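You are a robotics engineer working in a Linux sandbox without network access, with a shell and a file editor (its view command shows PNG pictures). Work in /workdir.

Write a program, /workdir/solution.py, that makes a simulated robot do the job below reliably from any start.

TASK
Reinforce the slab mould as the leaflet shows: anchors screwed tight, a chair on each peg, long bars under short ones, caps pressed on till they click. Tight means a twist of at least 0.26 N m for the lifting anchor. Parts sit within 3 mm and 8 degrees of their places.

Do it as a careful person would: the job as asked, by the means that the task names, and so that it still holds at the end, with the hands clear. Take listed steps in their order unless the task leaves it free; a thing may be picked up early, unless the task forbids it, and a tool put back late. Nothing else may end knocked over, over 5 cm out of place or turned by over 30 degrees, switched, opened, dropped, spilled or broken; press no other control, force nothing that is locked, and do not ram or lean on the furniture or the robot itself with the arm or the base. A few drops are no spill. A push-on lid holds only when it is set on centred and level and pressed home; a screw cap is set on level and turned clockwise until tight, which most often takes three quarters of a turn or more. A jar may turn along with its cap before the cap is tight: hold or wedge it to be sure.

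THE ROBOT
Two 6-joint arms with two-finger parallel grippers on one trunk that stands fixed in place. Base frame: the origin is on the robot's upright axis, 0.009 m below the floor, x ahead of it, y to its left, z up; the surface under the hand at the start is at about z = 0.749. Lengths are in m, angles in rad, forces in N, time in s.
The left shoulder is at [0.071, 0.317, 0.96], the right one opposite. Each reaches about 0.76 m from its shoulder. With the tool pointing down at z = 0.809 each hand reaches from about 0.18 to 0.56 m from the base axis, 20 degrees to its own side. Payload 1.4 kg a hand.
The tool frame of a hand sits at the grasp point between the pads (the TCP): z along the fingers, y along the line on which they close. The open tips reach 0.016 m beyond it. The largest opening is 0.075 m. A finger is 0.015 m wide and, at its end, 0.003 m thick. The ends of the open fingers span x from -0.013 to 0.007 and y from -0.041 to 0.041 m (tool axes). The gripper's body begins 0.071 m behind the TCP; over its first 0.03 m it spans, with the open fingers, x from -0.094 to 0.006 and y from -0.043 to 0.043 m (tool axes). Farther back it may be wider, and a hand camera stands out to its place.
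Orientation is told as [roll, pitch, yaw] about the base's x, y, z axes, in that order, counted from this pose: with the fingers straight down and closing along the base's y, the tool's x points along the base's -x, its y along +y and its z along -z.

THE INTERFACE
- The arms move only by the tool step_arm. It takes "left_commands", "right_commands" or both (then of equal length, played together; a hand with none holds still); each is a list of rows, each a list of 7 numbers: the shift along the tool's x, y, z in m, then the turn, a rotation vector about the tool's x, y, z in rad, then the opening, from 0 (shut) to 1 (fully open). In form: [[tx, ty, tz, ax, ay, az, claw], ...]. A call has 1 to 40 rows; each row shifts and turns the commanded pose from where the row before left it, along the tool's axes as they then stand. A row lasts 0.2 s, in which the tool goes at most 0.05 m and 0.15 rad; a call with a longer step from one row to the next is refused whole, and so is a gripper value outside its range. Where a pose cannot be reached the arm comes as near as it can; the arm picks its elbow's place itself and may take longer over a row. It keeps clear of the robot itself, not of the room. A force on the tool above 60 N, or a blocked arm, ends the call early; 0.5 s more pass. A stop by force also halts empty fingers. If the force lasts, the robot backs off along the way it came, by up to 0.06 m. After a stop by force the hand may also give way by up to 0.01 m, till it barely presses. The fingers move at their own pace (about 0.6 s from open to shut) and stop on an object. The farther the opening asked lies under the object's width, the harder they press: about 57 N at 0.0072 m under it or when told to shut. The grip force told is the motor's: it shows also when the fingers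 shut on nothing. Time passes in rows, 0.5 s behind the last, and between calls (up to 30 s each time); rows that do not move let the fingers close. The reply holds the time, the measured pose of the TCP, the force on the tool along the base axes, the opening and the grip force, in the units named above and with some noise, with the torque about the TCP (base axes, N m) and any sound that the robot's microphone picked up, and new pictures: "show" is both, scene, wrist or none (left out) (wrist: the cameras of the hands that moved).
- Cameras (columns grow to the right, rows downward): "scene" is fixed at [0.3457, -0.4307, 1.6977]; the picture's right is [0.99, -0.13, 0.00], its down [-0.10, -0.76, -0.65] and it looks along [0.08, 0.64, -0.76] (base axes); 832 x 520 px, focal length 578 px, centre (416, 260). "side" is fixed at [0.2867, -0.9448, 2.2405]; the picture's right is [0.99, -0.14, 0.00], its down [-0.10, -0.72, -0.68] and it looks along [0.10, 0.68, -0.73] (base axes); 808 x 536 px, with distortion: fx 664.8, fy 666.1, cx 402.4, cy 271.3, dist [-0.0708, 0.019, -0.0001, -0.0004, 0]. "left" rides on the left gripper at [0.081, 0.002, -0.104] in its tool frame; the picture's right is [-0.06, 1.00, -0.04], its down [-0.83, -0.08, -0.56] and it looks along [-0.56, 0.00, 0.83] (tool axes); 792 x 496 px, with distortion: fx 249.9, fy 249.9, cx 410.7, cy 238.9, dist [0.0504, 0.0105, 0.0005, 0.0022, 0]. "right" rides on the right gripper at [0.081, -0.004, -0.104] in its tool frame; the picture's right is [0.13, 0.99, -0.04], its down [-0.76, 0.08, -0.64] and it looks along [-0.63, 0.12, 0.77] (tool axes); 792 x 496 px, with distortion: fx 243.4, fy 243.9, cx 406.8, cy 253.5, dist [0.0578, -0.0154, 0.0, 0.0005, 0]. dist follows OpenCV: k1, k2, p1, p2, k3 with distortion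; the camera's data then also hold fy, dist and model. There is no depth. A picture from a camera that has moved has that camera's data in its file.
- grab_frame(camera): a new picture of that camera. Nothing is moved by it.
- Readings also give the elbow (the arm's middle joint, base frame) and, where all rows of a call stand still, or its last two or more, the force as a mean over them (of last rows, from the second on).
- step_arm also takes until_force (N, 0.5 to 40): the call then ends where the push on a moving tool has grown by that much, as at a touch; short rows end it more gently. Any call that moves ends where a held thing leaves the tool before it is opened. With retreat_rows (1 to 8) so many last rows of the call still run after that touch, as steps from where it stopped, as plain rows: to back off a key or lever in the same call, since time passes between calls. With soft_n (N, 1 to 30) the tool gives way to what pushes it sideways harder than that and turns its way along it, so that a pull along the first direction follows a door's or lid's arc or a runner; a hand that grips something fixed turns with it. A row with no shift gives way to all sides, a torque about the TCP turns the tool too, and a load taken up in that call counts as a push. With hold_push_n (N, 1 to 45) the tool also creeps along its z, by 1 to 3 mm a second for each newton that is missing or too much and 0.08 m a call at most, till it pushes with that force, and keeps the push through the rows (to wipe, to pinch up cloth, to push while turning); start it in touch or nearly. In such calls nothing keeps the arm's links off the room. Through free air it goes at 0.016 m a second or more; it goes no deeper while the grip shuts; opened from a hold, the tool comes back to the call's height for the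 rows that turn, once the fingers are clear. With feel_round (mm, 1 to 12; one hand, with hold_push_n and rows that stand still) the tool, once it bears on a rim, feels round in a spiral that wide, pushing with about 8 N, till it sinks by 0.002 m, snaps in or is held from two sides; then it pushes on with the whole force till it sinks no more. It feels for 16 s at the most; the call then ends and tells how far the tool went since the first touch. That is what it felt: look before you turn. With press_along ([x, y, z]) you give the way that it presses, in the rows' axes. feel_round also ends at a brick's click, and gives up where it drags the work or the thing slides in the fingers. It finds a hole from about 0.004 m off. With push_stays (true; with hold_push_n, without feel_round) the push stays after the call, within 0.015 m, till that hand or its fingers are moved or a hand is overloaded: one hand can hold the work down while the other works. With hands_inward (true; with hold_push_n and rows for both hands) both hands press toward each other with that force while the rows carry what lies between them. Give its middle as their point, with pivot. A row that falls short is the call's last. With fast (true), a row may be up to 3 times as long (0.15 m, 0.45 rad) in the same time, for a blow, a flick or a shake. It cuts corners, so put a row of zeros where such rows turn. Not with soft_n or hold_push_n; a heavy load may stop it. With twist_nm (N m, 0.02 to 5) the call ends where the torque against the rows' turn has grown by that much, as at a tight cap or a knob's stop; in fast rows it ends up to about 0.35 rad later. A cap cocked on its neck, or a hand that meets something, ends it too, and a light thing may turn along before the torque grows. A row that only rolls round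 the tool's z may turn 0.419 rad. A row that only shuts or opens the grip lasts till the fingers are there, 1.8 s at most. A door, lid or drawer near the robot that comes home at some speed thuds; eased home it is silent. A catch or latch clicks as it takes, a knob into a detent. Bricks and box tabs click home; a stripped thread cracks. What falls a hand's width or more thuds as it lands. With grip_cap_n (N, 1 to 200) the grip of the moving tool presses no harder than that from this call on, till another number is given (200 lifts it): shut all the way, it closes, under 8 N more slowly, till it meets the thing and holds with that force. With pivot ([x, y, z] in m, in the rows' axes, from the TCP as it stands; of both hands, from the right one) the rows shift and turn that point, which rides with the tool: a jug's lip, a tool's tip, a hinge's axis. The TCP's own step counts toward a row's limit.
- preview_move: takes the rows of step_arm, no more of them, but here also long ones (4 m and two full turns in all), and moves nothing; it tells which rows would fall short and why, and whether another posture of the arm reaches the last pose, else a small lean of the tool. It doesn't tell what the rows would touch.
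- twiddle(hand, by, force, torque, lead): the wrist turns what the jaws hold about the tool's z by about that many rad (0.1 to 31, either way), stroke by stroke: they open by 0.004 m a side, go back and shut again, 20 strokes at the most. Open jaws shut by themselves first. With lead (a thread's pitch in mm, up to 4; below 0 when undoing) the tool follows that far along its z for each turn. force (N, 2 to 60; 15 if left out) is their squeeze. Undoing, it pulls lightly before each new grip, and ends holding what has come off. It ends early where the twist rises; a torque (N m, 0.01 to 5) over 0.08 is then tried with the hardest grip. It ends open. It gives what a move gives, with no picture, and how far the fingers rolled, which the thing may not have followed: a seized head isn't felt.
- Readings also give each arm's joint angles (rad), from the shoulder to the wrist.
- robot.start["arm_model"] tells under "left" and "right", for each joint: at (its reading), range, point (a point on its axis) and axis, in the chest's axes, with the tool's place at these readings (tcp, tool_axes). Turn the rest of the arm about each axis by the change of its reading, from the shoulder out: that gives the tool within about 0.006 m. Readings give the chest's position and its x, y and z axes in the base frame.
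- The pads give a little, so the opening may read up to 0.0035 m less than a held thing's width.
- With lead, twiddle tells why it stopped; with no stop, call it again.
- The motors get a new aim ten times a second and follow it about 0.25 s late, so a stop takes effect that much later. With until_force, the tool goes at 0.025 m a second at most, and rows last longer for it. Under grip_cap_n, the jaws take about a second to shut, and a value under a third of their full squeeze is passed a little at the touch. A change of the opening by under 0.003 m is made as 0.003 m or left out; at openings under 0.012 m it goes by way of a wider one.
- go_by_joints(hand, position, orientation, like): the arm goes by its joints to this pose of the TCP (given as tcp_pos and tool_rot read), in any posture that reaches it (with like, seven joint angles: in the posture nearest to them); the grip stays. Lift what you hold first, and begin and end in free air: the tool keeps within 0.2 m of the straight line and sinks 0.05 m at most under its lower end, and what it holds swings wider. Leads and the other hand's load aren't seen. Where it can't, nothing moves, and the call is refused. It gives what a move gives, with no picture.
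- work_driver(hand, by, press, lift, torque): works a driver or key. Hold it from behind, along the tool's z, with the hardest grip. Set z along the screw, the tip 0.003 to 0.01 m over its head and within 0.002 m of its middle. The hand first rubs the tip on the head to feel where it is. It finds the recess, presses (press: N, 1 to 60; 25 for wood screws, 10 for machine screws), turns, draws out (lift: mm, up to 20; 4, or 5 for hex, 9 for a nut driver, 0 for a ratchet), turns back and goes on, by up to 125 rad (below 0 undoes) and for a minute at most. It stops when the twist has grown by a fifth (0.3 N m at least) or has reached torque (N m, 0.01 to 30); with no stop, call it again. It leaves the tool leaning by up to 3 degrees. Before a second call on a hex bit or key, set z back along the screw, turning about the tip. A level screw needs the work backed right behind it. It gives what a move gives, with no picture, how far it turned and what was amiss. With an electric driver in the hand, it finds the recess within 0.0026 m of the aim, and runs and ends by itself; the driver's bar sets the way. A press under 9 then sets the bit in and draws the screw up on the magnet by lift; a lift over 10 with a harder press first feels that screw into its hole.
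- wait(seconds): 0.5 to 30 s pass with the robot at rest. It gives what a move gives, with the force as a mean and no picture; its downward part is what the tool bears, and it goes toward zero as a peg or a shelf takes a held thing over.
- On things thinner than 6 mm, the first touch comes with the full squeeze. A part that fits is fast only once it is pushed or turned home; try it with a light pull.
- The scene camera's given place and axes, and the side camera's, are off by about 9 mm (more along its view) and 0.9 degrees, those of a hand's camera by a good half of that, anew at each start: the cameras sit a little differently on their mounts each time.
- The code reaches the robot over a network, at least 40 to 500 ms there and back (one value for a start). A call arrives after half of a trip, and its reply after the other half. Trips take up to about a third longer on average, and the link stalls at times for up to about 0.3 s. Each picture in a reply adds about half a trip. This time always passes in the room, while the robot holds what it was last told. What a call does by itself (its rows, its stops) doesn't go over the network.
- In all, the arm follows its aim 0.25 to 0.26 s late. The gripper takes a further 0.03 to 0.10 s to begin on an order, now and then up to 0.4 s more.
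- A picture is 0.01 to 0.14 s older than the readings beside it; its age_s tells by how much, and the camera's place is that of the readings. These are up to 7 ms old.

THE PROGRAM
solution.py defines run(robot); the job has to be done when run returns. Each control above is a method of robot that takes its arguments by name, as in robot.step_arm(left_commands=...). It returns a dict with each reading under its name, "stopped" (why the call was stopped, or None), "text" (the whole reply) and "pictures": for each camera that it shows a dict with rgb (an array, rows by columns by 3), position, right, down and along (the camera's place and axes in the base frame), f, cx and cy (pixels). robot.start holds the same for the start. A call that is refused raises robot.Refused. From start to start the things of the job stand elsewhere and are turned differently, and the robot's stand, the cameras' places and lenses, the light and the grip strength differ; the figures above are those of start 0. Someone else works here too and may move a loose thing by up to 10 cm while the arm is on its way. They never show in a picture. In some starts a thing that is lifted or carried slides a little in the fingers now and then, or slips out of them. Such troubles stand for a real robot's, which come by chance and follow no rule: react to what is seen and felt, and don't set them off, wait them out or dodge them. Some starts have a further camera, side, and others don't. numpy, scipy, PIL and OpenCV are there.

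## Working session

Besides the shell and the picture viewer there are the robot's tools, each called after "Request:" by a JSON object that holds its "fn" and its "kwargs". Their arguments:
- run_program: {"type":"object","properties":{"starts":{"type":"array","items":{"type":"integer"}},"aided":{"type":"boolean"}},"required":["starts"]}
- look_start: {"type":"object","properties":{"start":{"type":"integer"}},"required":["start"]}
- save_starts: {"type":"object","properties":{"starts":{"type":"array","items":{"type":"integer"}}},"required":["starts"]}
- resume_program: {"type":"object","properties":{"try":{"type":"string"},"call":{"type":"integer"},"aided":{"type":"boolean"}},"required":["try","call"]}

Start 0 reads:
t: 0.0
left_tcp_pos: [0.1649, 0.5445, 1.0032]
left_tool_rot: [0.011, 0.007, 0.004]
left_wrist_force: [0.5, 0.4, 0.7]
left_wrist_torque: [0.01, 0.01, -0.05]
left_finger_gap: 0.075
left_grasp_force: 0.1
left_joint angles: [-1.018, 0.051, 0.0, 1.682, 1.403, 1.581, -1.014]
left_elbow: [0.0778, 0.328, 1.224]
right_tcp_pos: [0.3938, -0.3031, 0.8843]
right_tool_rot: [-0.007, 0.012, 0.002]
right_wrist_force: [-0.6, -0.7, -0.1]
right_wrist_torque: [0.0, 0.01, -0.01]
right_finger_gap: 0.075
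right_grasp_force: 0.0
right_joint angles: [-0.005, 0.466, 0.0, 1.634, 1.052, 1.578, -0.005]
right_elbow: [0.1989, -0.301, 1.196]
chest position: [0.0002, -0.0002, 0.9599]
chest axes: [[1.0, 0.0, 0.0], [0.0, 1.0, 0.0], [0.0, 0.0, 1.0]]
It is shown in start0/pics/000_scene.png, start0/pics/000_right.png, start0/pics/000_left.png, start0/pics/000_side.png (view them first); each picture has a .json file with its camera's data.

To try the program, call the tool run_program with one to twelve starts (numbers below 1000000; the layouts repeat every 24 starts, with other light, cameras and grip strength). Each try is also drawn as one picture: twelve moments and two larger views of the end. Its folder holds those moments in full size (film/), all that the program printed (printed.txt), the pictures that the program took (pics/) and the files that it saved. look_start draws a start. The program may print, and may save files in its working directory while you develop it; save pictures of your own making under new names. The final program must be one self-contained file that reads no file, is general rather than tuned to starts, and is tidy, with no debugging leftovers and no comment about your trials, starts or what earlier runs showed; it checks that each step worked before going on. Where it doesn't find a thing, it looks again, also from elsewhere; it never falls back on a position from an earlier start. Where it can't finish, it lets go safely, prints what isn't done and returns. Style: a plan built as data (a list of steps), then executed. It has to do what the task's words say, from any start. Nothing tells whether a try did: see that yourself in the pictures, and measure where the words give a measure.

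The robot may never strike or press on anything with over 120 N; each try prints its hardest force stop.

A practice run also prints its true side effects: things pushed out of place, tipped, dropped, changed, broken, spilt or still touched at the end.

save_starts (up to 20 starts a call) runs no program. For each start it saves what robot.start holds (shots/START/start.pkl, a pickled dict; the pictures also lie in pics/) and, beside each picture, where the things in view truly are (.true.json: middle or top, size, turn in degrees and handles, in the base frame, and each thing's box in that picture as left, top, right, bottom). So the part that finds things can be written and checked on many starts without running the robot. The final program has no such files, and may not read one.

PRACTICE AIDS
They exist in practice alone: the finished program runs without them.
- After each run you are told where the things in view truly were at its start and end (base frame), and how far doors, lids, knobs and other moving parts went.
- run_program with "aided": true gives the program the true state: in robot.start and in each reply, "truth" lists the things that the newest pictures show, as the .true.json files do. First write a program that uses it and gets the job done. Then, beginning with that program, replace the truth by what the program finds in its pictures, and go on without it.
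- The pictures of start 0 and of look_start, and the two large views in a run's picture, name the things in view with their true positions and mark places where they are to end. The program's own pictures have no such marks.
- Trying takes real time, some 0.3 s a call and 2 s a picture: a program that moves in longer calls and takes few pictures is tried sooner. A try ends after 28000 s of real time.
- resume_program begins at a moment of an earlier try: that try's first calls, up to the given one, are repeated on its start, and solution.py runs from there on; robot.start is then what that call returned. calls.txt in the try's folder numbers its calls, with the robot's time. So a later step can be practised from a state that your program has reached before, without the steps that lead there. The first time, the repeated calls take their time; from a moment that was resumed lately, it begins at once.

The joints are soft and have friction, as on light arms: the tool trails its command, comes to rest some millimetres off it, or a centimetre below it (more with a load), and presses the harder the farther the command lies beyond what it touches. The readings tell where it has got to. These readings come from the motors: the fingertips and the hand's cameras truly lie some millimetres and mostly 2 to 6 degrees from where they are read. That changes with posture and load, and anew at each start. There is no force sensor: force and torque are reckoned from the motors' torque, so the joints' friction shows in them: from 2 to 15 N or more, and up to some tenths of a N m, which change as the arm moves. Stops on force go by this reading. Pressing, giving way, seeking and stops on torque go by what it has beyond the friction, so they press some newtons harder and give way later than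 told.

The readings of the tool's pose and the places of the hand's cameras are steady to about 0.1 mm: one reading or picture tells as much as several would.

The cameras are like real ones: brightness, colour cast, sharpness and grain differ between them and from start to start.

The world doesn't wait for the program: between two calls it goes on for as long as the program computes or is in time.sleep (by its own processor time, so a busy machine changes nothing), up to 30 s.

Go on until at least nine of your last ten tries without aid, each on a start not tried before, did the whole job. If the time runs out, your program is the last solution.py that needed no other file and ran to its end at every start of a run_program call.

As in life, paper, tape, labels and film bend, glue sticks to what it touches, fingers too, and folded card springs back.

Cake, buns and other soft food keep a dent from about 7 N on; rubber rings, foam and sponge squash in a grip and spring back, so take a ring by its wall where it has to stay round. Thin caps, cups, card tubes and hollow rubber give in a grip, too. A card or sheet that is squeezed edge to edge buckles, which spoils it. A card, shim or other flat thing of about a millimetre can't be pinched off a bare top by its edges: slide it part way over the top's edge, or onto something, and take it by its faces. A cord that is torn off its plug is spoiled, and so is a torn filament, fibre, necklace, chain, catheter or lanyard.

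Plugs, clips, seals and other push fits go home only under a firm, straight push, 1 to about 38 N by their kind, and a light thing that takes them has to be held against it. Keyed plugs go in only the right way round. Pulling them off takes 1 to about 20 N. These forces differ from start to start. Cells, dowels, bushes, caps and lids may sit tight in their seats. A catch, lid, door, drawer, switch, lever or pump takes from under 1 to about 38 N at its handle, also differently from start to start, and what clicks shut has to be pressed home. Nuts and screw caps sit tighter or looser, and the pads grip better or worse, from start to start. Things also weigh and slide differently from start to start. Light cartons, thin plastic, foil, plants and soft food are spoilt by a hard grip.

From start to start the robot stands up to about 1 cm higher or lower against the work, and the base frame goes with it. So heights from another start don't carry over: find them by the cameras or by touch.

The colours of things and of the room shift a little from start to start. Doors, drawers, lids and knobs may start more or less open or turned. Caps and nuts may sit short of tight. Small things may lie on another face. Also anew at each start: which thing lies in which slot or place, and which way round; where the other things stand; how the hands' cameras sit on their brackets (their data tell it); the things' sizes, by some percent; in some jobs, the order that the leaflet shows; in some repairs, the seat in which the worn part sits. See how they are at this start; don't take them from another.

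```bash
cd /workdir; ls -laR . | head -50; cat start0/pics/*.json; nproc; free -g; python3 -c "import cv2, scipy, numpy; print(cv2.__version__, scipy.__version__, numpy.__version__)"
```

```text
.:
total 16
drwxr-xr-x  4 agent agent 4096 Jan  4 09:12 .
drwxr-xr-x 22 root  root  4096 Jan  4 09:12 ..
drwxr-xr-x  2 agent agent 4096 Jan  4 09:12 pics
drwxr-xr-x  3 agent agent 4096 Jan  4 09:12 start0

./pics:
total 8
drwxr-xr-x 2 agent agent 4096 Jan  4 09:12 .
drwxr-xr-x 4 agent agent 4096 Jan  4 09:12 ..

./start0:
total 12
drwxr-xr-x 3 agent agent 4096 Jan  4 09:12 .
drwxr-xr-x 4 agent agent 4096 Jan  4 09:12 ..
drwxr-xr-x 2 agent agent 4096 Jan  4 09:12 pics

./start0/pics:
total 2436
drwxr-xr-x 2 agent agent   4096 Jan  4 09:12 .
drwxr-xr-x 3 agent agent   4096 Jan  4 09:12 ..
-rw-r--r-- 1 agent agent    269 Jan  1  1970 000_left.json
-rw-r--r-- 1 agent agent 555163 Jan  1  1970 000_left.png
-rw-r--r-- 1 agent agent    271 Jan  1  1970 000_right.json
-rw-r--r-- 1 agent agent 483117 Jan  1  1970 000_right.png
-rw-r--r-- 1 agent agent    198 Jan  1  1970 000_scene.json
-rw-r--r-- 1 agent agent 726881 Jan  1  1970 000_scene.png
-rw-r--r-- 1 agent agent    277 Jan  1  1970 000_side.json
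-rw-r--r-- 1 agent agent 698636 Jan  1  1970 000_side.png
{"position": [0.085, 0.5453, 1.1073], "right": [0.0599, 0.997, 0.048], "down": [0.831, -0.0764, 0.5511], "along": [0.5532, 0.007, -0.833], "f": 249.9, "cx": 410.7, "cy": 238.9, "fy": 249.9, "dist": [0.0504, 0.0105, 0.0005, 0.0022, 0], "model": "radial", "age_s": 0.025}{"position": [0.3133, -0.3062, 0.989], "right": [-0.1373, 0.99, 0.0334], "down": [0.7719, 0.0858, 0.6299], "along": [0.6207, 0.1123, -0.7759], "f": 243.4, "cx": 406.8, "cy": 253.5, "fy": 243.9, "dist": [0.0578, -0.0154, 0.0, 0.0005, 0], "model": "radial", "age_s": 0.043}{"position": [0.3457, -0.4307, 1.6977], "right": [0.9921, -0.1251, 0.0], "down": [-0.0953, -0.7559, -0.6477], "along": [0.081, 0.6426, -0.7619], "f": 577.8, "cx": 416.0, "cy": 260.0, "age_s": 0.044}{"position": [0.2867, -0.9448, 2.2405], "right": [0.9899, -0.1416, 0.0], "down": [-0.1035, -0.7237, -0.6824], "along": [0.0966, 0.6755, -0.731], "f": 664.8, "cx": 402.4, "cy": 271.3, "fy": 666.1, "dist": [-0.0708, 0.019, -0.0001, -0.0004, 0], "model": "radial", "age_s": 0.044}2
               total        used        free      shared  buff/cache   available
Mem:               3           0           3           0           0           3
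Swap:              0           0           0
4.12.0 1.16.1 2.3.5
```

View /workdir/start0/pics/000_scene.png

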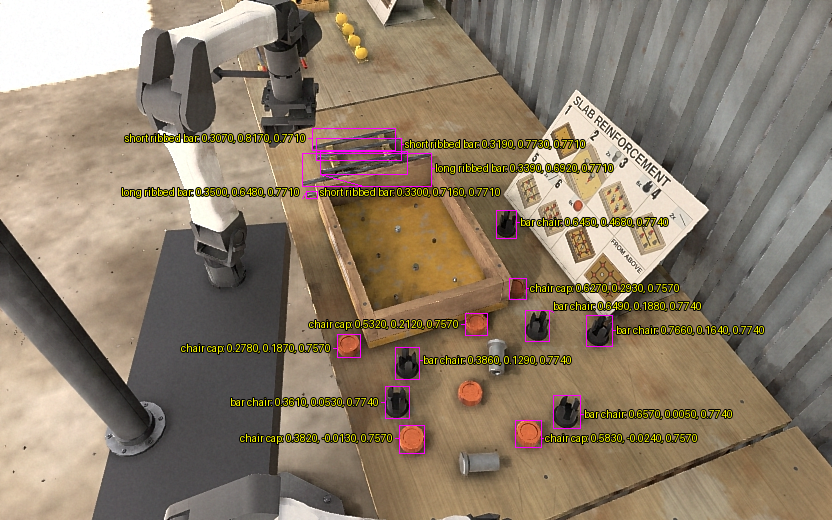

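View /workdir/start0/pics/000_right.png

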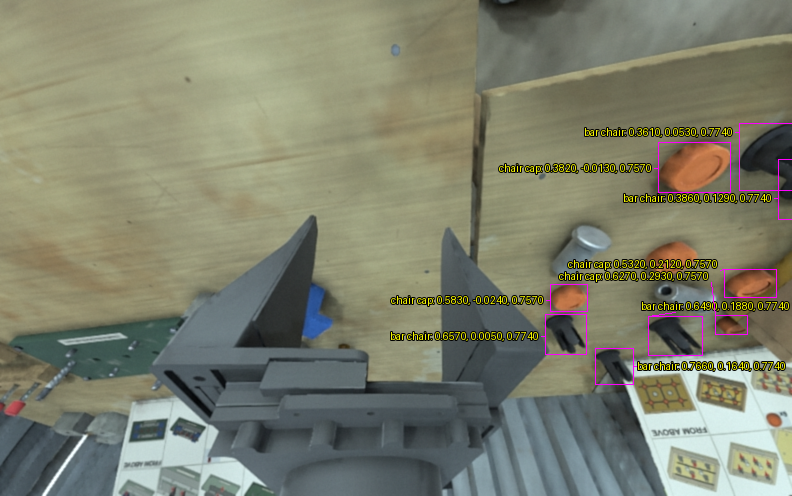

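View /workdir/start0/pics/000_left.png

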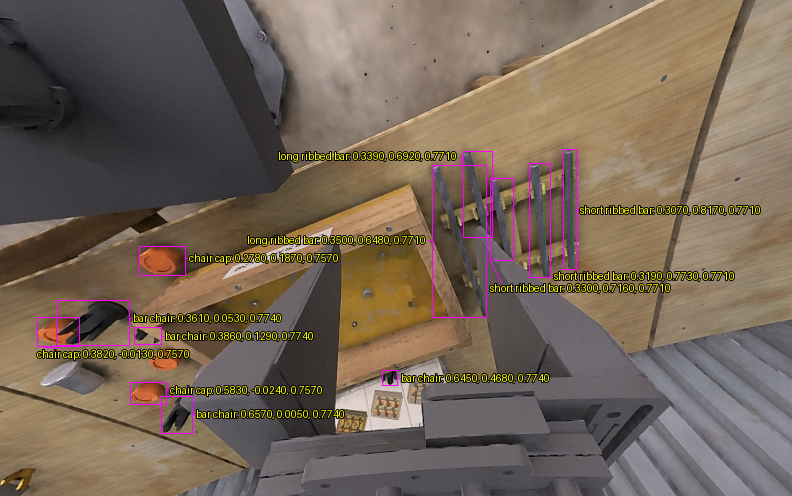

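View /workdir/start0/pics/000_side.png

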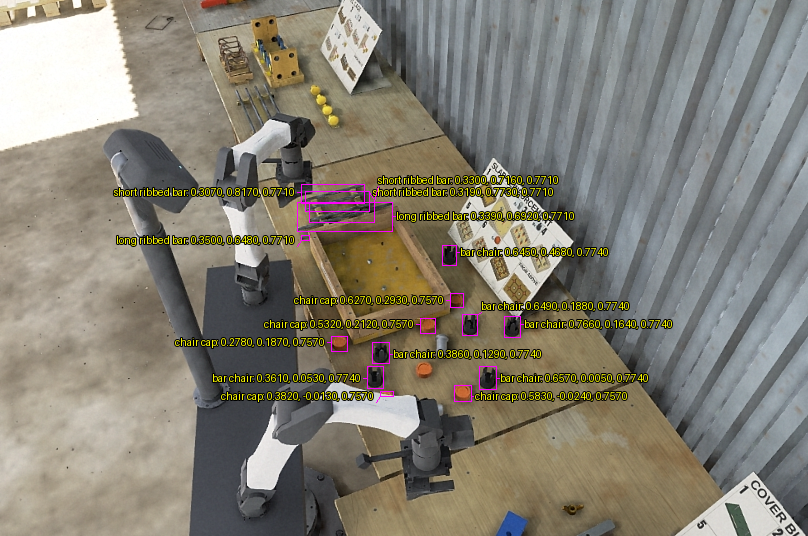

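Request:
{"fn": "save_starts", "kwargs": {"starts": [0,1,2,3,4,5,6,7,8,9,10,11]}}

```text
shots/0: start.pkl, pics/000_scene.true.json, pics/000_right.true.json, pics/000_left.true.json, pics/000_side.true.json
shots/1: start.pkl, pics/000_scene.true.json, pics/000_right.true.json, pics/000_left.true.json, pics/000_side.true.json
shots/2: start.pkl, pics/000_scene.true.json, pics/000_right.true.json, pics/000_left.true.json, pics/000_side.true.json
shots/3: start.pkl, pics/000_scene.true.json, pics/000_right.true.json, pics/000_left.true.json, pics/000_side.true.json
shots/4: start.pkl, pics/000_scene.true.json, pics/000_right.true.json, pics/000_left.true.json, pics/000_side.true.json
shots/5: start.pkl, pics/000_scene.true.json, pics/000_right.true.json, pics/000_left.true.json, pics/000_side.true.json
shots/6: start.pkl, pics/000_scene.true.json, pics/000_right.true.json, pics/000_left.true.json, pics/000_side.true.json
shots/7: start.pkl, pics/000_scene.true.json, pics/000_right.true.json, pics/000_left.true.json, pics/000_side.true.json
shots/8: start.pkl, pics/000_scene.true.json, pics/000_right.true.json, pics/000_left.true.json, pics/000_side.true.json
shots/9: start.pkl, pics/000_scene.true.json, pics/000_right.true.json, pics/000_left.true.json, pics/000_side.true.json
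shots/10: start.pkl, pics/000_scene.true.json, pics/000_right.true.json, pics/000_left.true.json, pics/000_side.true.json
shots/11: start.pkl, pics/000_scene.true.json, pics/000_right.true.json, pics/000_left.true.json, pics/000_side.true.json
```

```bash
cd /workdir; ls -la shots/0 shots/0/pics; python3 -c "
import json,pickle
for c in ['scene','left','right','side']:
    d=json.load(open(f'shots/0/pics/000_{c}.true.json'))
    print(c, type(d))
    if isinstance(d,dict):
        for k,v in d.items():
            if isinstance(v,list):
                for x in v: print('  ',x)
            else: print(k,v)
    else:
        for x in d: print('  ',x)
s=pickle.load(open('shots/0/start.pkl','rb'))
for k,v in s.items():
    if k!='pictures': print(k,':',v)
print({k:{a:(b if a!='rgb' else b.shape) for a,b in v.items()} for k,v in s['pictures'].items()})
"
```

```text
shots/0:
total 4856
drwxr-xr-x  3 agent agent    4096 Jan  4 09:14 .
drwxr-xr-x 14 agent agent    4096 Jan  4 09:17 ..
drwxr-xr-x  2 agent agent    4096 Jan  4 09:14 pics
-rw-r--r--  1 agent agent 4959557 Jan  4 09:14 start.pkl

shots/0/pics:
total 2460
drwxr-xr-x 2 agent agent   4096 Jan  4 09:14 .
drwxr-xr-x 3 agent agent   4096 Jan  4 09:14 ..
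-rw-r--r-- 1 agent agent    269 Jan  1  1970 000_left.json
-rw-r--r-- 1 agent agent 555962 Jan  1  1970 000_left.png
-rw-r--r-- 1 agent agent   2678 Jan  1  1970 000_left.true.json
-rw-r--r-- 1 agent agent    271 Jan  1  1970 000_right.json
-rw-r--r-- 1 agent agent 487448 Jan  1  1970 000_right.png
-rw-r--r-- 1 agent agent   2594 Jan  1  1970 000_right.true.json
-rw-r--r-- 1 agent agent    198 Jan  1  1970 000_scene.json
-rw-r--r-- 1 agent agent 725269 Jan  1  1970 000_scene.png
-rw-r--r-- 1 agent agent   2797 Jan  1  1970 000_scene.true.json
-rw-r--r-- 1 agent agent    277 Jan  1  1970 000_side.json
-rw-r--r-- 1 agent agent 698015 Jan  1  1970 000_side.png
-rw-r--r-- 1 agent agent   2797 Jan  1  1970 000_side.true.json
scene <class 'dict'>
time_s 0.0
   {'name': 'bar chair', 'centre': [0.649, 0.188, 0.774], 'size': [0.044, 0.044, 0.05], 'yaw': -175.0, 'tilt': 0, 'foot_top_z': [0.749, 0.799], 'box': [525, 310, 549, 341]}
   {'name': 'bar chair', 'centre': [0.657, 0.005, 0.774], 'size': [0.044, 0.044, 0.05], 'yaw': -113.0, 'tilt': 0, 'foot_top_z': [0.749, 0.799], 'box': [553, 395, 580, 428]}
   {'name': 'bar chair', 'centre': [0.645, 0.468, 0.774], 'size': [0.044, 0.044, 0.05], 'yaw': 43.0, 'tilt': 0, 'foot_top_z': [0.749, 0.799], 'box': [496, 210, 516, 238]}
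   {'name': 'bar chair', 'centre': [0.766, 0.164, 0.774], 'size': [0.044, 0.044, 0.05], 'yaw': -152.0, 'tilt': 0, 'foot_top_z': [0.749, 0.799], 'box': [586, 315, 612, 346]}
   {'name': 'bar chair', 'centre': [0.386, 0.129, 0.774], 'size': [0.044, 0.044, 0.05], 'yaw': 141.0, 'tilt': 0, 'foot_top_z': [0.749, 0.799], 'box': [395, 347, 419, 379]}
   {'name': 'bar chair', 'centre': [0.361, 0.053, 0.774], 'size': [0.044, 0.044, 0.05], 'yaw': -99.0, 'tilt': 0, 'foot_top_z': [0.749, 0.799], 'box': [385, 386, 409, 418]}
   {'name': 'short ribbed bar', 'centre': [0.307, 0.817, 0.771], 'size': [0.011, 0.011, 0.226], 'yaw': -76.0, 'tilt': 90, 'foot_top_z': [0.765, 0.777], 'box': [312, 128, 395, 150]}
   {'name': 'short ribbed bar', 'centre': [0.319, 0.773, 0.771], 'size': [0.011, 0.011, 0.226], 'yaw': -76.0, 'tilt': 90, 'foot_top_z': [0.765, 0.777], 'box': [316, 138, 401, 160]}
   {'name': 'short ribbed bar', 'centre': [0.33, 0.716, 0.771], 'size': [0.011, 0.011, 0.226], 'yaw': -76.0, 'tilt': 90, 'foot_top_z': [0.764, 0.778], 'box': [320, 151, 407, 174]}
   {'name': 'long ribbed bar', 'centre': [0.339, 0.692, 0.771], 'size': [0.011, 0.011, 0.333], 'yaw': -76.0, 'tilt': 90, 'foot_top_z': [0.765, 0.777], 'box': [302, 153, 431, 186]}
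   {'name': 'long ribbed bar', 'centre': [0.35, 0.648, 0.771], 'size': [0.011, 0.011, 0.333], 'yaw': -76.0, 'tilt': 90, 'foot_top_z': [0.765, 0.777], 'box': [306, 191, 317, 198]}
   {'name': 'chair cap', 'centre': [0.382, -0.013, 0.757], 'size': [0.043, 0.043, 0.017], 'yaw': 131.0, 'tilt': 0, 'foot_top_z': [0.749, 0.766], 'box': [399, 425, 424, 453]}
   {'name': 'chair cap', 'centre': [0.583, -0.024, 0.757], 'size': [0.043, 0.043, 0.017], 'yaw': 158.0, 'tilt': 0, 'foot_top_z': [0.749, 0.766], 'box': [515, 420, 541, 447]}
   {'name': 'chair cap', 'centre': [0.627, 0.293, 0.757], 'size': [0.043, 0.043, 0.017], 'yaw': 77.0, 'tilt': 0, 'foot_top_z': [0.749, 0.766], 'box': [509, 278, 526, 299]}
   {'name': 'chair cap', 'centre': [0.532, 0.212, 0.757], 'size': [0.043, 0.043, 0.017], 'yaw': -65.0, 'tilt': 0, 'foot_top_z': [0.749, 0.766], 'box': [465, 313, 487, 335]}
   {'name': 'chair cap', 'centre': [0.278, 0.187, 0.757], 'size': [0.043, 0.043, 0.017], 'yaw': -119.0, 'tilt': 0, 'foot_top_z': [0.749, 0.766], 'box': [337, 334, 360, 357]}
left <class 'dict'>
time_s 0.0
   {'name': 'bar chair', 'centre': [0.649, 0.188, 0.774], 'size': [0.044, 0.044, 0.05], 'yaw': -175.0, 'tilt': 0, 'foot_top_z': [0.749, 0.799]}
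   {'name': 'bar chair', 'centre': [0.657, 0.005, 0.774], 'size': [0.044, 0.044, 0.05], 'yaw': -113.0, 'tilt': 0, 'foot_top_z': [0.749, 0.799], 'box': [161, 396, 192, 433]}
   {'name': 'bar chair', 'centre': [0.645, 0.468, 0.774], 'size': [0.044, 0.044, 0.05], 'yaw': 43.0, 'tilt': 0, 'foot_top_z': [0.749, 0.799], 'box': [382, 370, 397, 385]}
   {'name': 'bar chair', 'centre': [0.766, 0.164, 0.774], 'size': [0.044, 0.044, 0.05], 'yaw': -152.0, 'tilt': 0, 'foot_top_z': [0.749, 0.799]}
   {'name': 'bar chair', 'centre': [0.386, 0.129, 0.774], 'size': [0.044, 0.044, 0.05], 'yaw': 141.0, 'tilt': 0, 'foot_top_z': [0.749, 0.799], 'box': [134, 327, 161, 344]}
   {'name': 'bar chair', 'centre': [0.361, 0.053, 0.774], 'size': [0.044, 0.044, 0.05], 'yaw': -99.0, 'tilt': 0, 'foot_top_z': [0.749, 0.799], 'box': [56, 300, 129, 345]}
   {'name': 'short ribbed bar', 'centre': [0.307, 0.817, 0.771], 'size': [0.011, 0.011, 0.226], 'yaw': -76.0, 'tilt': 90, 'foot_top_z': [0.765, 0.777], 'box': [563, 149, 576, 269]}
   {'name': 'short ribbed bar', 'centre': [0.319, 0.773, 0.771], 'size': [0.011, 0.011, 0.226], 'yaw': -76.0, 'tilt': 90, 'foot_top_z': [0.765, 0.777], 'box': [529, 163, 550, 277]}
   {'name': 'short ribbed bar', 'centre': [0.33, 0.716, 0.771], 'size': [0.011, 0.011, 0.226], 'yaw': -76.0, 'tilt': 90, 'foot_top_z': [0.764, 0.778], 'box': [490, 178, 513, 260]}
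   {'name': 'long ribbed bar', 'centre': [0.339, 0.692, 0.771], 'size': [0.011, 0.011, 0.333], 'yaw': -76.0, 'tilt': 90, 'foot_top_z': [0.765, 0.777], 'box': [463, 151, 492, 237]}
   {'name': 'long ribbed bar', 'centre': [0.35, 0.648, 0.771], 'size': [0.011, 0.011, 0.333], 'yaw': -76.0, 'tilt': 90, 'foot_top_z': [0.765, 0.777], 'box': [432, 165, 486, 317]}
   {'name': 'chair cap', 'centre': [0.382, -0.013, 0.757], 'size': [0.043, 0.043, 0.017], 'yaw': 131.0, 'tilt': 0, 'foot_top_z': [0.749, 0.766], 'box': [37, 317, 79, 346]}
   {'name': 'chair cap', 'centre': [0.583, -0.024, 0.757], 'size': [0.043, 0.043, 0.017], 'yaw': 158.0, 'tilt': 0, 'foot_top_z': [0.749, 0.766], 'box': [130, 382, 166, 404]}
   {'name': 'chair cap', 'centre': [0.627, 0.293, 0.757], 'size': [0.043, 0.043, 0.017], 'yaw': 77.0, 'tilt': 0, 'foot_top_z': [0.749, 0.766]}
   {'name': 'chair cap', 'centre': [0.532, 0.212, 0.757], 'size': [0.043, 0.043, 0.017], 'yaw': -65.0, 'tilt': 0, 'foot_top_z': [0.749, 0.766]}
   {'name': 'chair cap', 'centre': [0.278, 0.187, 0.757], 'size': [0.043, 0.043, 0.017], 'yaw': -119.0, 'tilt': 0, 'foot_top_z': [0.749, 0.766], 'box': [139, 246, 185, 275]}
right <class 'dict'>
time_s 0.0
   {'name': 'bar chair', 'centre': [0.649, 0.188, 0.774], 'size': [0.044, 0.044, 0.05], 'yaw': -175.0, 'tilt': 0, 'foot_top_z': [0.749, 0.799], 'box': [648, 316, 702, 355]}
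   {'name': 'bar chair', 'centre': [0.657, 0.005, 0.774], 'size': [0.044, 0.044, 0.05], 'yaw': -113.0, 'tilt': 0, 'foot_top_z': [0.749, 0.799], 'box': [545, 314, 586, 354]}
   {'name': 'bar chair', 'centre': [0.645, 0.468, 0.774], 'size': [0.044, 0.044, 0.05], 'yaw': 43.0, 'tilt': 0, 'foot_top_z': [0.749, 0.799]}
   {'name': 'bar chair', 'centre': [0.766, 0.164, 0.774], 'size': [0.044, 0.044, 0.05], 'yaw': -152.0, 'tilt': 0, 'foot_top_z': [0.749, 0.799], 'box': [595, 348, 633, 384]}
   {'name': 'bar chair', 'centre': [0.386, 0.129, 0.774], 'size': [0.044, 0.044, 0.05], 'yaw': 141.0, 'tilt': 0, 'foot_top_z': [0.749, 0.799], 'box': [778, 159, 840, 219]}
   {'name': 'bar chair', 'centre': [0.361, 0.053, 0.774], 'size': [0.044, 0.044, 0.05], 'yaw': -99.0, 'tilt': 0, 'foot_top_z': [0.749, 0.799], 'box': [739, 123, 839, 190]}
   {'name': 'short ribbed bar', 'centre': [0.307, 0.817, 0.771], 'size': [0.011, 0.011, 0.226], 'yaw': -76.0, 'tilt': 90, 'foot_top_z': [0.765, 0.777]}
   {'name': 'short ribbed bar', 'centre': [0.319, 0.773, 0.771], 'size': [0.011, 0.011, 0.226], 'yaw': -76.0, 'tilt': 90, 'foot_top_z': [0.765, 0.777]}
   {'name': 'short ribbed bar', 'centre': [0.33, 0.716, 0.771], 'size': [0.011, 0.011, 0.226], 'yaw': -76.0, 'tilt': 90, 'foot_top_z': [0.764, 0.778]}
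   {'name': 'long ribbed bar', 'centre': [0.339, 0.692, 0.771], 'size': [0.011, 0.011, 0.333], 'yaw': -76.0, 'tilt': 90, 'foot_top_z': [0.765, 0.777]}
   {'name': 'long ribbed bar', 'centre': [0.35, 0.648, 0.771], 'size': [0.011, 0.011, 0.333], 'yaw': -76.0, 'tilt': 90, 'foot_top_z': [0.765, 0.777]}
   {'name': 'chair cap', 'centre': [0.382, -0.013, 0.757], 'size': [0.043, 0.043, 0.017], 'yaw': 131.0, 'tilt': 0, 'foot_top_z': [0.749, 0.766], 'box': [658, 142, 730, 192]}
   {'name': 'chair cap', 'centre': [0.583, -0.024, 0.757], 'size': [0.043, 0.043, 0.017], 'yaw': 158.0, 'tilt': 0, 'foot_top_z': [0.749, 0.766], 'box': [550, 284, 587, 311]}
   {'name': 'chair cap', 'centre': [0.627, 0.293, 0.757], 'size': [0.043, 0.043, 0.017], 'yaw': 77.0, 'tilt': 0, 'foot_top_z': [0.749, 0.766], 'box': [715, 315, 747, 334]}
   {'name': 'chair cap', 'centre': [0.532, 0.212, 0.757], 'size': [0.043, 0.043, 0.017], 'yaw': -65.0, 'tilt': 0, 'foot_top_z': [0.749, 0.766], 'box': [724, 269, 776, 297]}
   {'name': 'chair cap', 'centre': [0.278, 0.187, 0.757], 'size': [0.043, 0.043, 0.017], 'yaw': -119.0, 'tilt': 0, 'foot_top_z': [0.749, 0.766]}
side <class 'dict'>
time_s 0.0
   {'name': 'bar chair', 'centre': [0.649, 0.188, 0.774], 'size': [0.044, 0.044, 0.05], 'yaw': -175.0, 'tilt': 0, 'foot_top_z': [0.749, 0.799], 'box': [462, 314, 477, 335]}
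   {'name': 'bar chair', 'centre': [0.657, 0.005, 0.774], 'size': [0.044, 0.044, 0.05], 'yaw': -113.0, 'tilt': 0, 'foot_top_z': [0.749, 0.799], 'box': [479, 366, 496, 389]}
   {'name': 'bar chair', 'centre': [0.645, 0.468, 0.774], 'size': [0.044, 0.044, 0.05], 'yaw': 43.0, 'tilt': 0, 'foot_top_z': [0.749, 0.799], 'box': [442, 245, 456, 265]}
   {'name': 'bar chair', 'centre': [0.766, 0.164, 0.774], 'size': [0.044, 0.044, 0.05], 'yaw': -152.0, 'tilt': 0, 'foot_top_z': [0.749, 0.799], 'box': [504, 316, 520, 337]}
   {'name': 'bar chair', 'centre': [0.386, 0.129, 0.774], 'size': [0.044, 0.044, 0.05], 'yaw': 141.0, 'tilt': 0, 'foot_top_z': [0.749, 0.799], 'box': [372, 342, 389, 363]}
   {'name': 'bar chair', 'centre': [0.361, 0.053, 0.774], 'size': [0.044, 0.044, 0.05], 'yaw': -99.0, 'tilt': 0, 'foot_top_z': [0.749, 0.799], 'box': [367, 366, 383, 388]}
   {'name': 'short ribbed bar', 'centre': [0.307, 0.817, 0.771], 'size': [0.011, 0.011, 0.226], 'yaw': -76.0, 'tilt': 90, 'foot_top_z': [0.765, 0.777], 'box': [301, 184, 364, 203]}
   {'name': 'short ribbed bar', 'centre': [0.319, 0.773, 0.771], 'size': [0.011, 0.011, 0.226], 'yaw': -76.0, 'tilt': 90, 'foot_top_z': [0.765, 0.777], 'box': [305, 191, 369, 211]}
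   {'name': 'short ribbed bar', 'centre': [0.33, 0.716, 0.771], 'size': [0.011, 0.011, 0.226], 'yaw': -76.0, 'tilt': 90, 'foot_top_z': [0.764, 0.778], 'box': [309, 202, 374, 222]}
   {'name': 'long ribbed bar', 'centre': [0.339, 0.692, 0.771], 'size': [0.011, 0.011, 0.333], 'yaw': -76.0, 'tilt': 90, 'foot_top_z': [0.765, 0.777], 'box': [297, 202, 392, 231]}
   {'name': 'long ribbed bar', 'centre': [0.35, 0.648, 0.771], 'size': [0.011, 0.011, 0.333], 'yaw': -76.0, 'tilt': 90, 'foot_top_z': [0.765, 0.777], 'box': [301, 235, 309, 240]}
   {'name': 'chair cap', 'centre': [0.382, -0.013, 0.757], 'size': [0.043, 0.043, 0.017], 'yaw': 131.0, 'tilt': 0, 'foot_top_z': [0.749, 0.766], 'box': [380, 391, 393, 396]}
   {'name': 'chair cap', 'centre': [0.583, -0.024, 0.757], 'size': [0.043, 0.043, 0.017], 'yaw': 158.0, 'tilt': 0, 'foot_top_z': [0.749, 0.766], 'box': [454, 385, 471, 401]}
   {'name': 'chair cap', 'centre': [0.627, 0.293, 0.757], 'size': [0.043, 0.043, 0.017], 'yaw': 77.0, 'tilt': 0, 'foot_top_z': [0.749, 0.766], 'box': [450, 293, 463, 307]}
   {'name': 'chair cap', 'centre': [0.532, 0.212, 0.757], 'size': [0.043, 0.043, 0.017], 'yaw': -65.0, 'tilt': 0, 'foot_top_z': [0.749, 0.766], 'box': [420, 318, 435, 333]}
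   {'name': 'chair cap', 'centre': [0.278, 0.187, 0.757], 'size': [0.043, 0.043, 0.017], 'yaw': -119.0, 'tilt': 0, 'foot_top_z': [0.749, 0.766], 'box': [331, 336, 347, 351]}
stopped : None
text : t: 0.0
left_tcp_pos: [0.1649, 0.5445, 1.0032]
left_tool_rot: [0.011, 0.007, 0.004]
left_wrist_force: [0.5, 0.4, 0.7]
left_wrist_torque: [0.01, 0.01, -0.05]
left_finger_gap: 0.075
left_grasp_force: 0.1
left_joint angles: [-1.018, 0.051, 0.0, 1.682, 1.403, 1.581, -1.014]
left_elbow: [0.0778, 0.328, 1.224]
right_tcp_pos: [0.3938, -0.3031, 0.8843]
right_tool_rot: [-0.007, 0.012, 0.002]
right_wrist_force: [-0.6, -0.7, -0.1]
right_wrist_torque: [0.0, 0.01, -0.01]
right_finger_gap: 0.075
right_grasp_force: 0.0
right_joint angles: [-0.005, 0.466, 0.0, 1.634, 1.052, 1.578, -0.005]
right_elbow: [0.1989, -0.301, 1.196]
chest position: [0.0002, -0.0002, 0.9599]
chest axes: [[1.0, 0.0, 0.0], [0.0, 1.0, 0.0], [0.0, 0.0, 1.0]]
t : 0.0
left_tcp_pos : [0.1649, 0.5445, 1.0032]
left_tool_rot : [0.011, 0.007, 0.004]
left_wrist_force : [0.5, 0.4, 0.7]
left_wrist_torque : [0.01, 0.01, -0.05]
left_finger_gap : 0.075
left_grasp_force : 0.1
left_joint angles : [-1.018, 0.051, 0.0, 1.682, 1.403, 1.581, -1.014]
left_elbow : [0.0778, 0.328, 1.224]
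right_tcp_pos : [0.3938, -0.3031, 0.8843]
right_tool_rot : [-0.007, 0.012, 0.002]
right_wrist_force : [-0.6, -0.7, -0.1]
right_wrist_torque : [0.0, 0.01, -0.01]
right_finger_gap : 0.075
right_grasp_force : 0.0
right_joint angles : [-0.005, 0.466, 0.0, 1.634, 1.052, 1.578, -0.005]
right_elbow : [0.1989, -0.301, 1.196]
chest position : [0.0002, -0.0002, 0.9599]
chest axes : [[1.0, 0.0, 0.0], [0.0, 1.0, 0.0], [0.0, 0.0, 1.0]]
arm_model : {'left': {'at': [-1.01805, 0.05096, 0.0, 1.68197, 1.4029, 1.58197, -1.01421], 'range': [[-2.58309, 3.01942], [-1.53589, 2.05949], [0.0, 0.0], [0.03491, 3.05433], [-1.53589, 1.53589], [0.03491, 3.10669], [-2.05949, 2.05949]], 'point': [[0.06, 0.3, -0.0409], [0.0705, 0.317, 0.0], [0.0705, 0.317, 0.0], [0.0776, 0.3285, 0.2637], [0.2096, 0.5425, 0.2833], [0.2306, 0.5765, 0.2095], [0.2096, 0.5432, 0.174]], 'axis': [[0.0, 0.0, -1.0], [-0.8511, 0.525, 0.0], [0.0, 0.0, 0.0], [-0.8511, 0.525, 0.0], [-0.8511, 0.525, 0.0], [0.525, 0.8511, 0.0057], [0.0065, -0.0107, 0.9999]], 'slides': [False, False, False, False, False, False, False], 'tcp': [0.1647, 0.5445, 0.0433], 'tool_axes': [[-1.0, -0.0038, 0.0065], [-0.0038, 0.9999, 0.0107], [-0.0065, 0.0107, -0.9999]]}, 'right': {'at': [-0.00471, 0.46618, 0.0, 1.63363, 1.05313, 1.57813, -0.00611], 'range': [[-2.58309, 3.01942], [-1.53589, 2.05949], [0.0, 0.0], [0.03491, 3.05433], [-1.53589, 1.53589], [0.03491, 3.10669], [-2.05949, 2.05949]], 'point': [[0.06, -0.3, -0.0409], [0.08, -0.3001, 0.0], [0.08, -0.3001, 0.0], [0.1987, -0.3006, 0.2358], [0.4404, -0.3018, 0.164], [0.4791, -0.302, 0.0895], [0.4392, -0.3021, 0.0547]], 'axis': [[0.0, 0.0, 1.0], [0.0048, 1.0, 0.0], [0.0, 0.0, 0.0], [0.0048, 1.0, 0.0], [0.0048, 1.0, 0.0], [-0.9999, 0.0048, 0.0114], [-0.0115, -0.0072, -0.9999]], 'slides': [False, False, False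, False, False, False, False], 'tcp': [0.3937, -0.3031, -0.0758], 'tool_axes': [[-0.9999, -0.0013, 0.0115], [-0.0014, 1.0, -0.0072], [-0.0115, -0.0072, -0.9999]]}}
{'scene': {'position': array([ 0.3457, -0.4307,  1.6977]), 'right': array([ 0.9921, -0.1251,  0.    ]), 'down': array([-0.0953, -0.7559, -0.6477]), 'along': array([ 0.081 ,  0.6426, -0.7619]), 'f': 577.8, 'cx': 416.0, 'cy': 260.0, 'age_s': 0.044, 'rgb': (520, 832, 3)}, 'right': {'position': array([ 0.3133, -0.3062,  0.989 ]), 'right': array([-0.1373,  0.99  ,  0.0334]), 'down': array([0.7719, 0.0858, 0.6299]), 'along': array([ 0.6207,  0.1123, -0.7759]), 'f': 243.4, 'cx': 406.8, 'cy': 253.5, 'fy': 243.9, 'dist': array([ 0.0578, -0.0154,  0.    ,  0.0005,  0.    ]), 'model': 'radial', 'age_s': 0.043, 'rgb': (496, 792, 3)}, 'left': {'position': array([0.085 , 0.5453, 1.1073]), 'right': array([0.0599, 0.997 , 0.048 ]), 'down': array([ 0.831 , -0.0764,  0.5511]), 'along': array([ 0.5532,  0.007 , -0.833 ]), 'f': 249.9, 'cx': 410.7, 'cy': 238.9, 'fy': 249.9, 'dist': array([0.0504, 0.0105, 0.0005, 0.0022, 0.    ]), 'model': 'radial', 'age_s': 0.025, 'rgb': (496, 792, 3)}, 'side': {'position': array([ 0.2867, -0.9448,  2.2405]), 'right': array([ 0.9899, -0.1416,  0.    ]), 'down': array([-0.1035, -0.7237, -0.6824]), 'along': array([ 0.0966,  0.6755, -0.731 ]), 'f': 664.8, 'cx': 402.4, 'cy': 271.3, 'fy': 666.1, 'dist': array([-0.0708,  0.019 , -0.0001, -0.0004,  0.    ]), 'model': 'radial', 'age_s': 0.044, 'rgb': (536, 808, 3)}}
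```

```bash
cd /workdir; mkdir -p v; python3 -c "
from PIL import Image
im=Image.open('shots/0/pics/000_scene.png')
im.crop((490,80,720,320)).resize((1150,1200),Image.LANCZOS).save('v/leaf0.png')
im.crop((290,120,630,490)).resize((1190,1295),Image.LANCZOS).save('v/work0.png')
W=Image.new('RGB',(832*2,520*3))
for i in range(6):
    W.paste(Image.open(f'shots/{i+1}/pics/000_scene.png').resize((832,520)),((i%2)*832,(i//2)*520))
W.save('v/m1.png')
for i in range(12): print([Image.open(f'shots/{i}/pics/000_{c}.png').size for c in ['scene','left','right','side']])
"
```

```text
[(832, 520), (792, 496), (792, 496), (808, 536)]
[(832, 520), (792, 496), (792, 496), (808, 536)]
[(832, 520), (792, 496), (792, 496), (808, 536)]
[(832, 520), (792, 496), (792, 496), (808, 536)]
[(832, 520), (792, 496), (792, 496), (808, 536)]
[(832, 520), (792, 496), (792, 496), (808, 536)]
[(832, 520), (792, 496), (792, 496), (808, 536)]
[(832, 520), (792, 496), (792, 496), (808, 536)]
[(832, 520), (792, 496), (792, 496), (808, 536)]
[(832, 520), (792, 496), (792, 496), (808, 536)]
[(832, 520), (792, 496), (792, 496), (808, 536)]
[(832, 520), (792, 496), (792, 496), (808, 536)]
```

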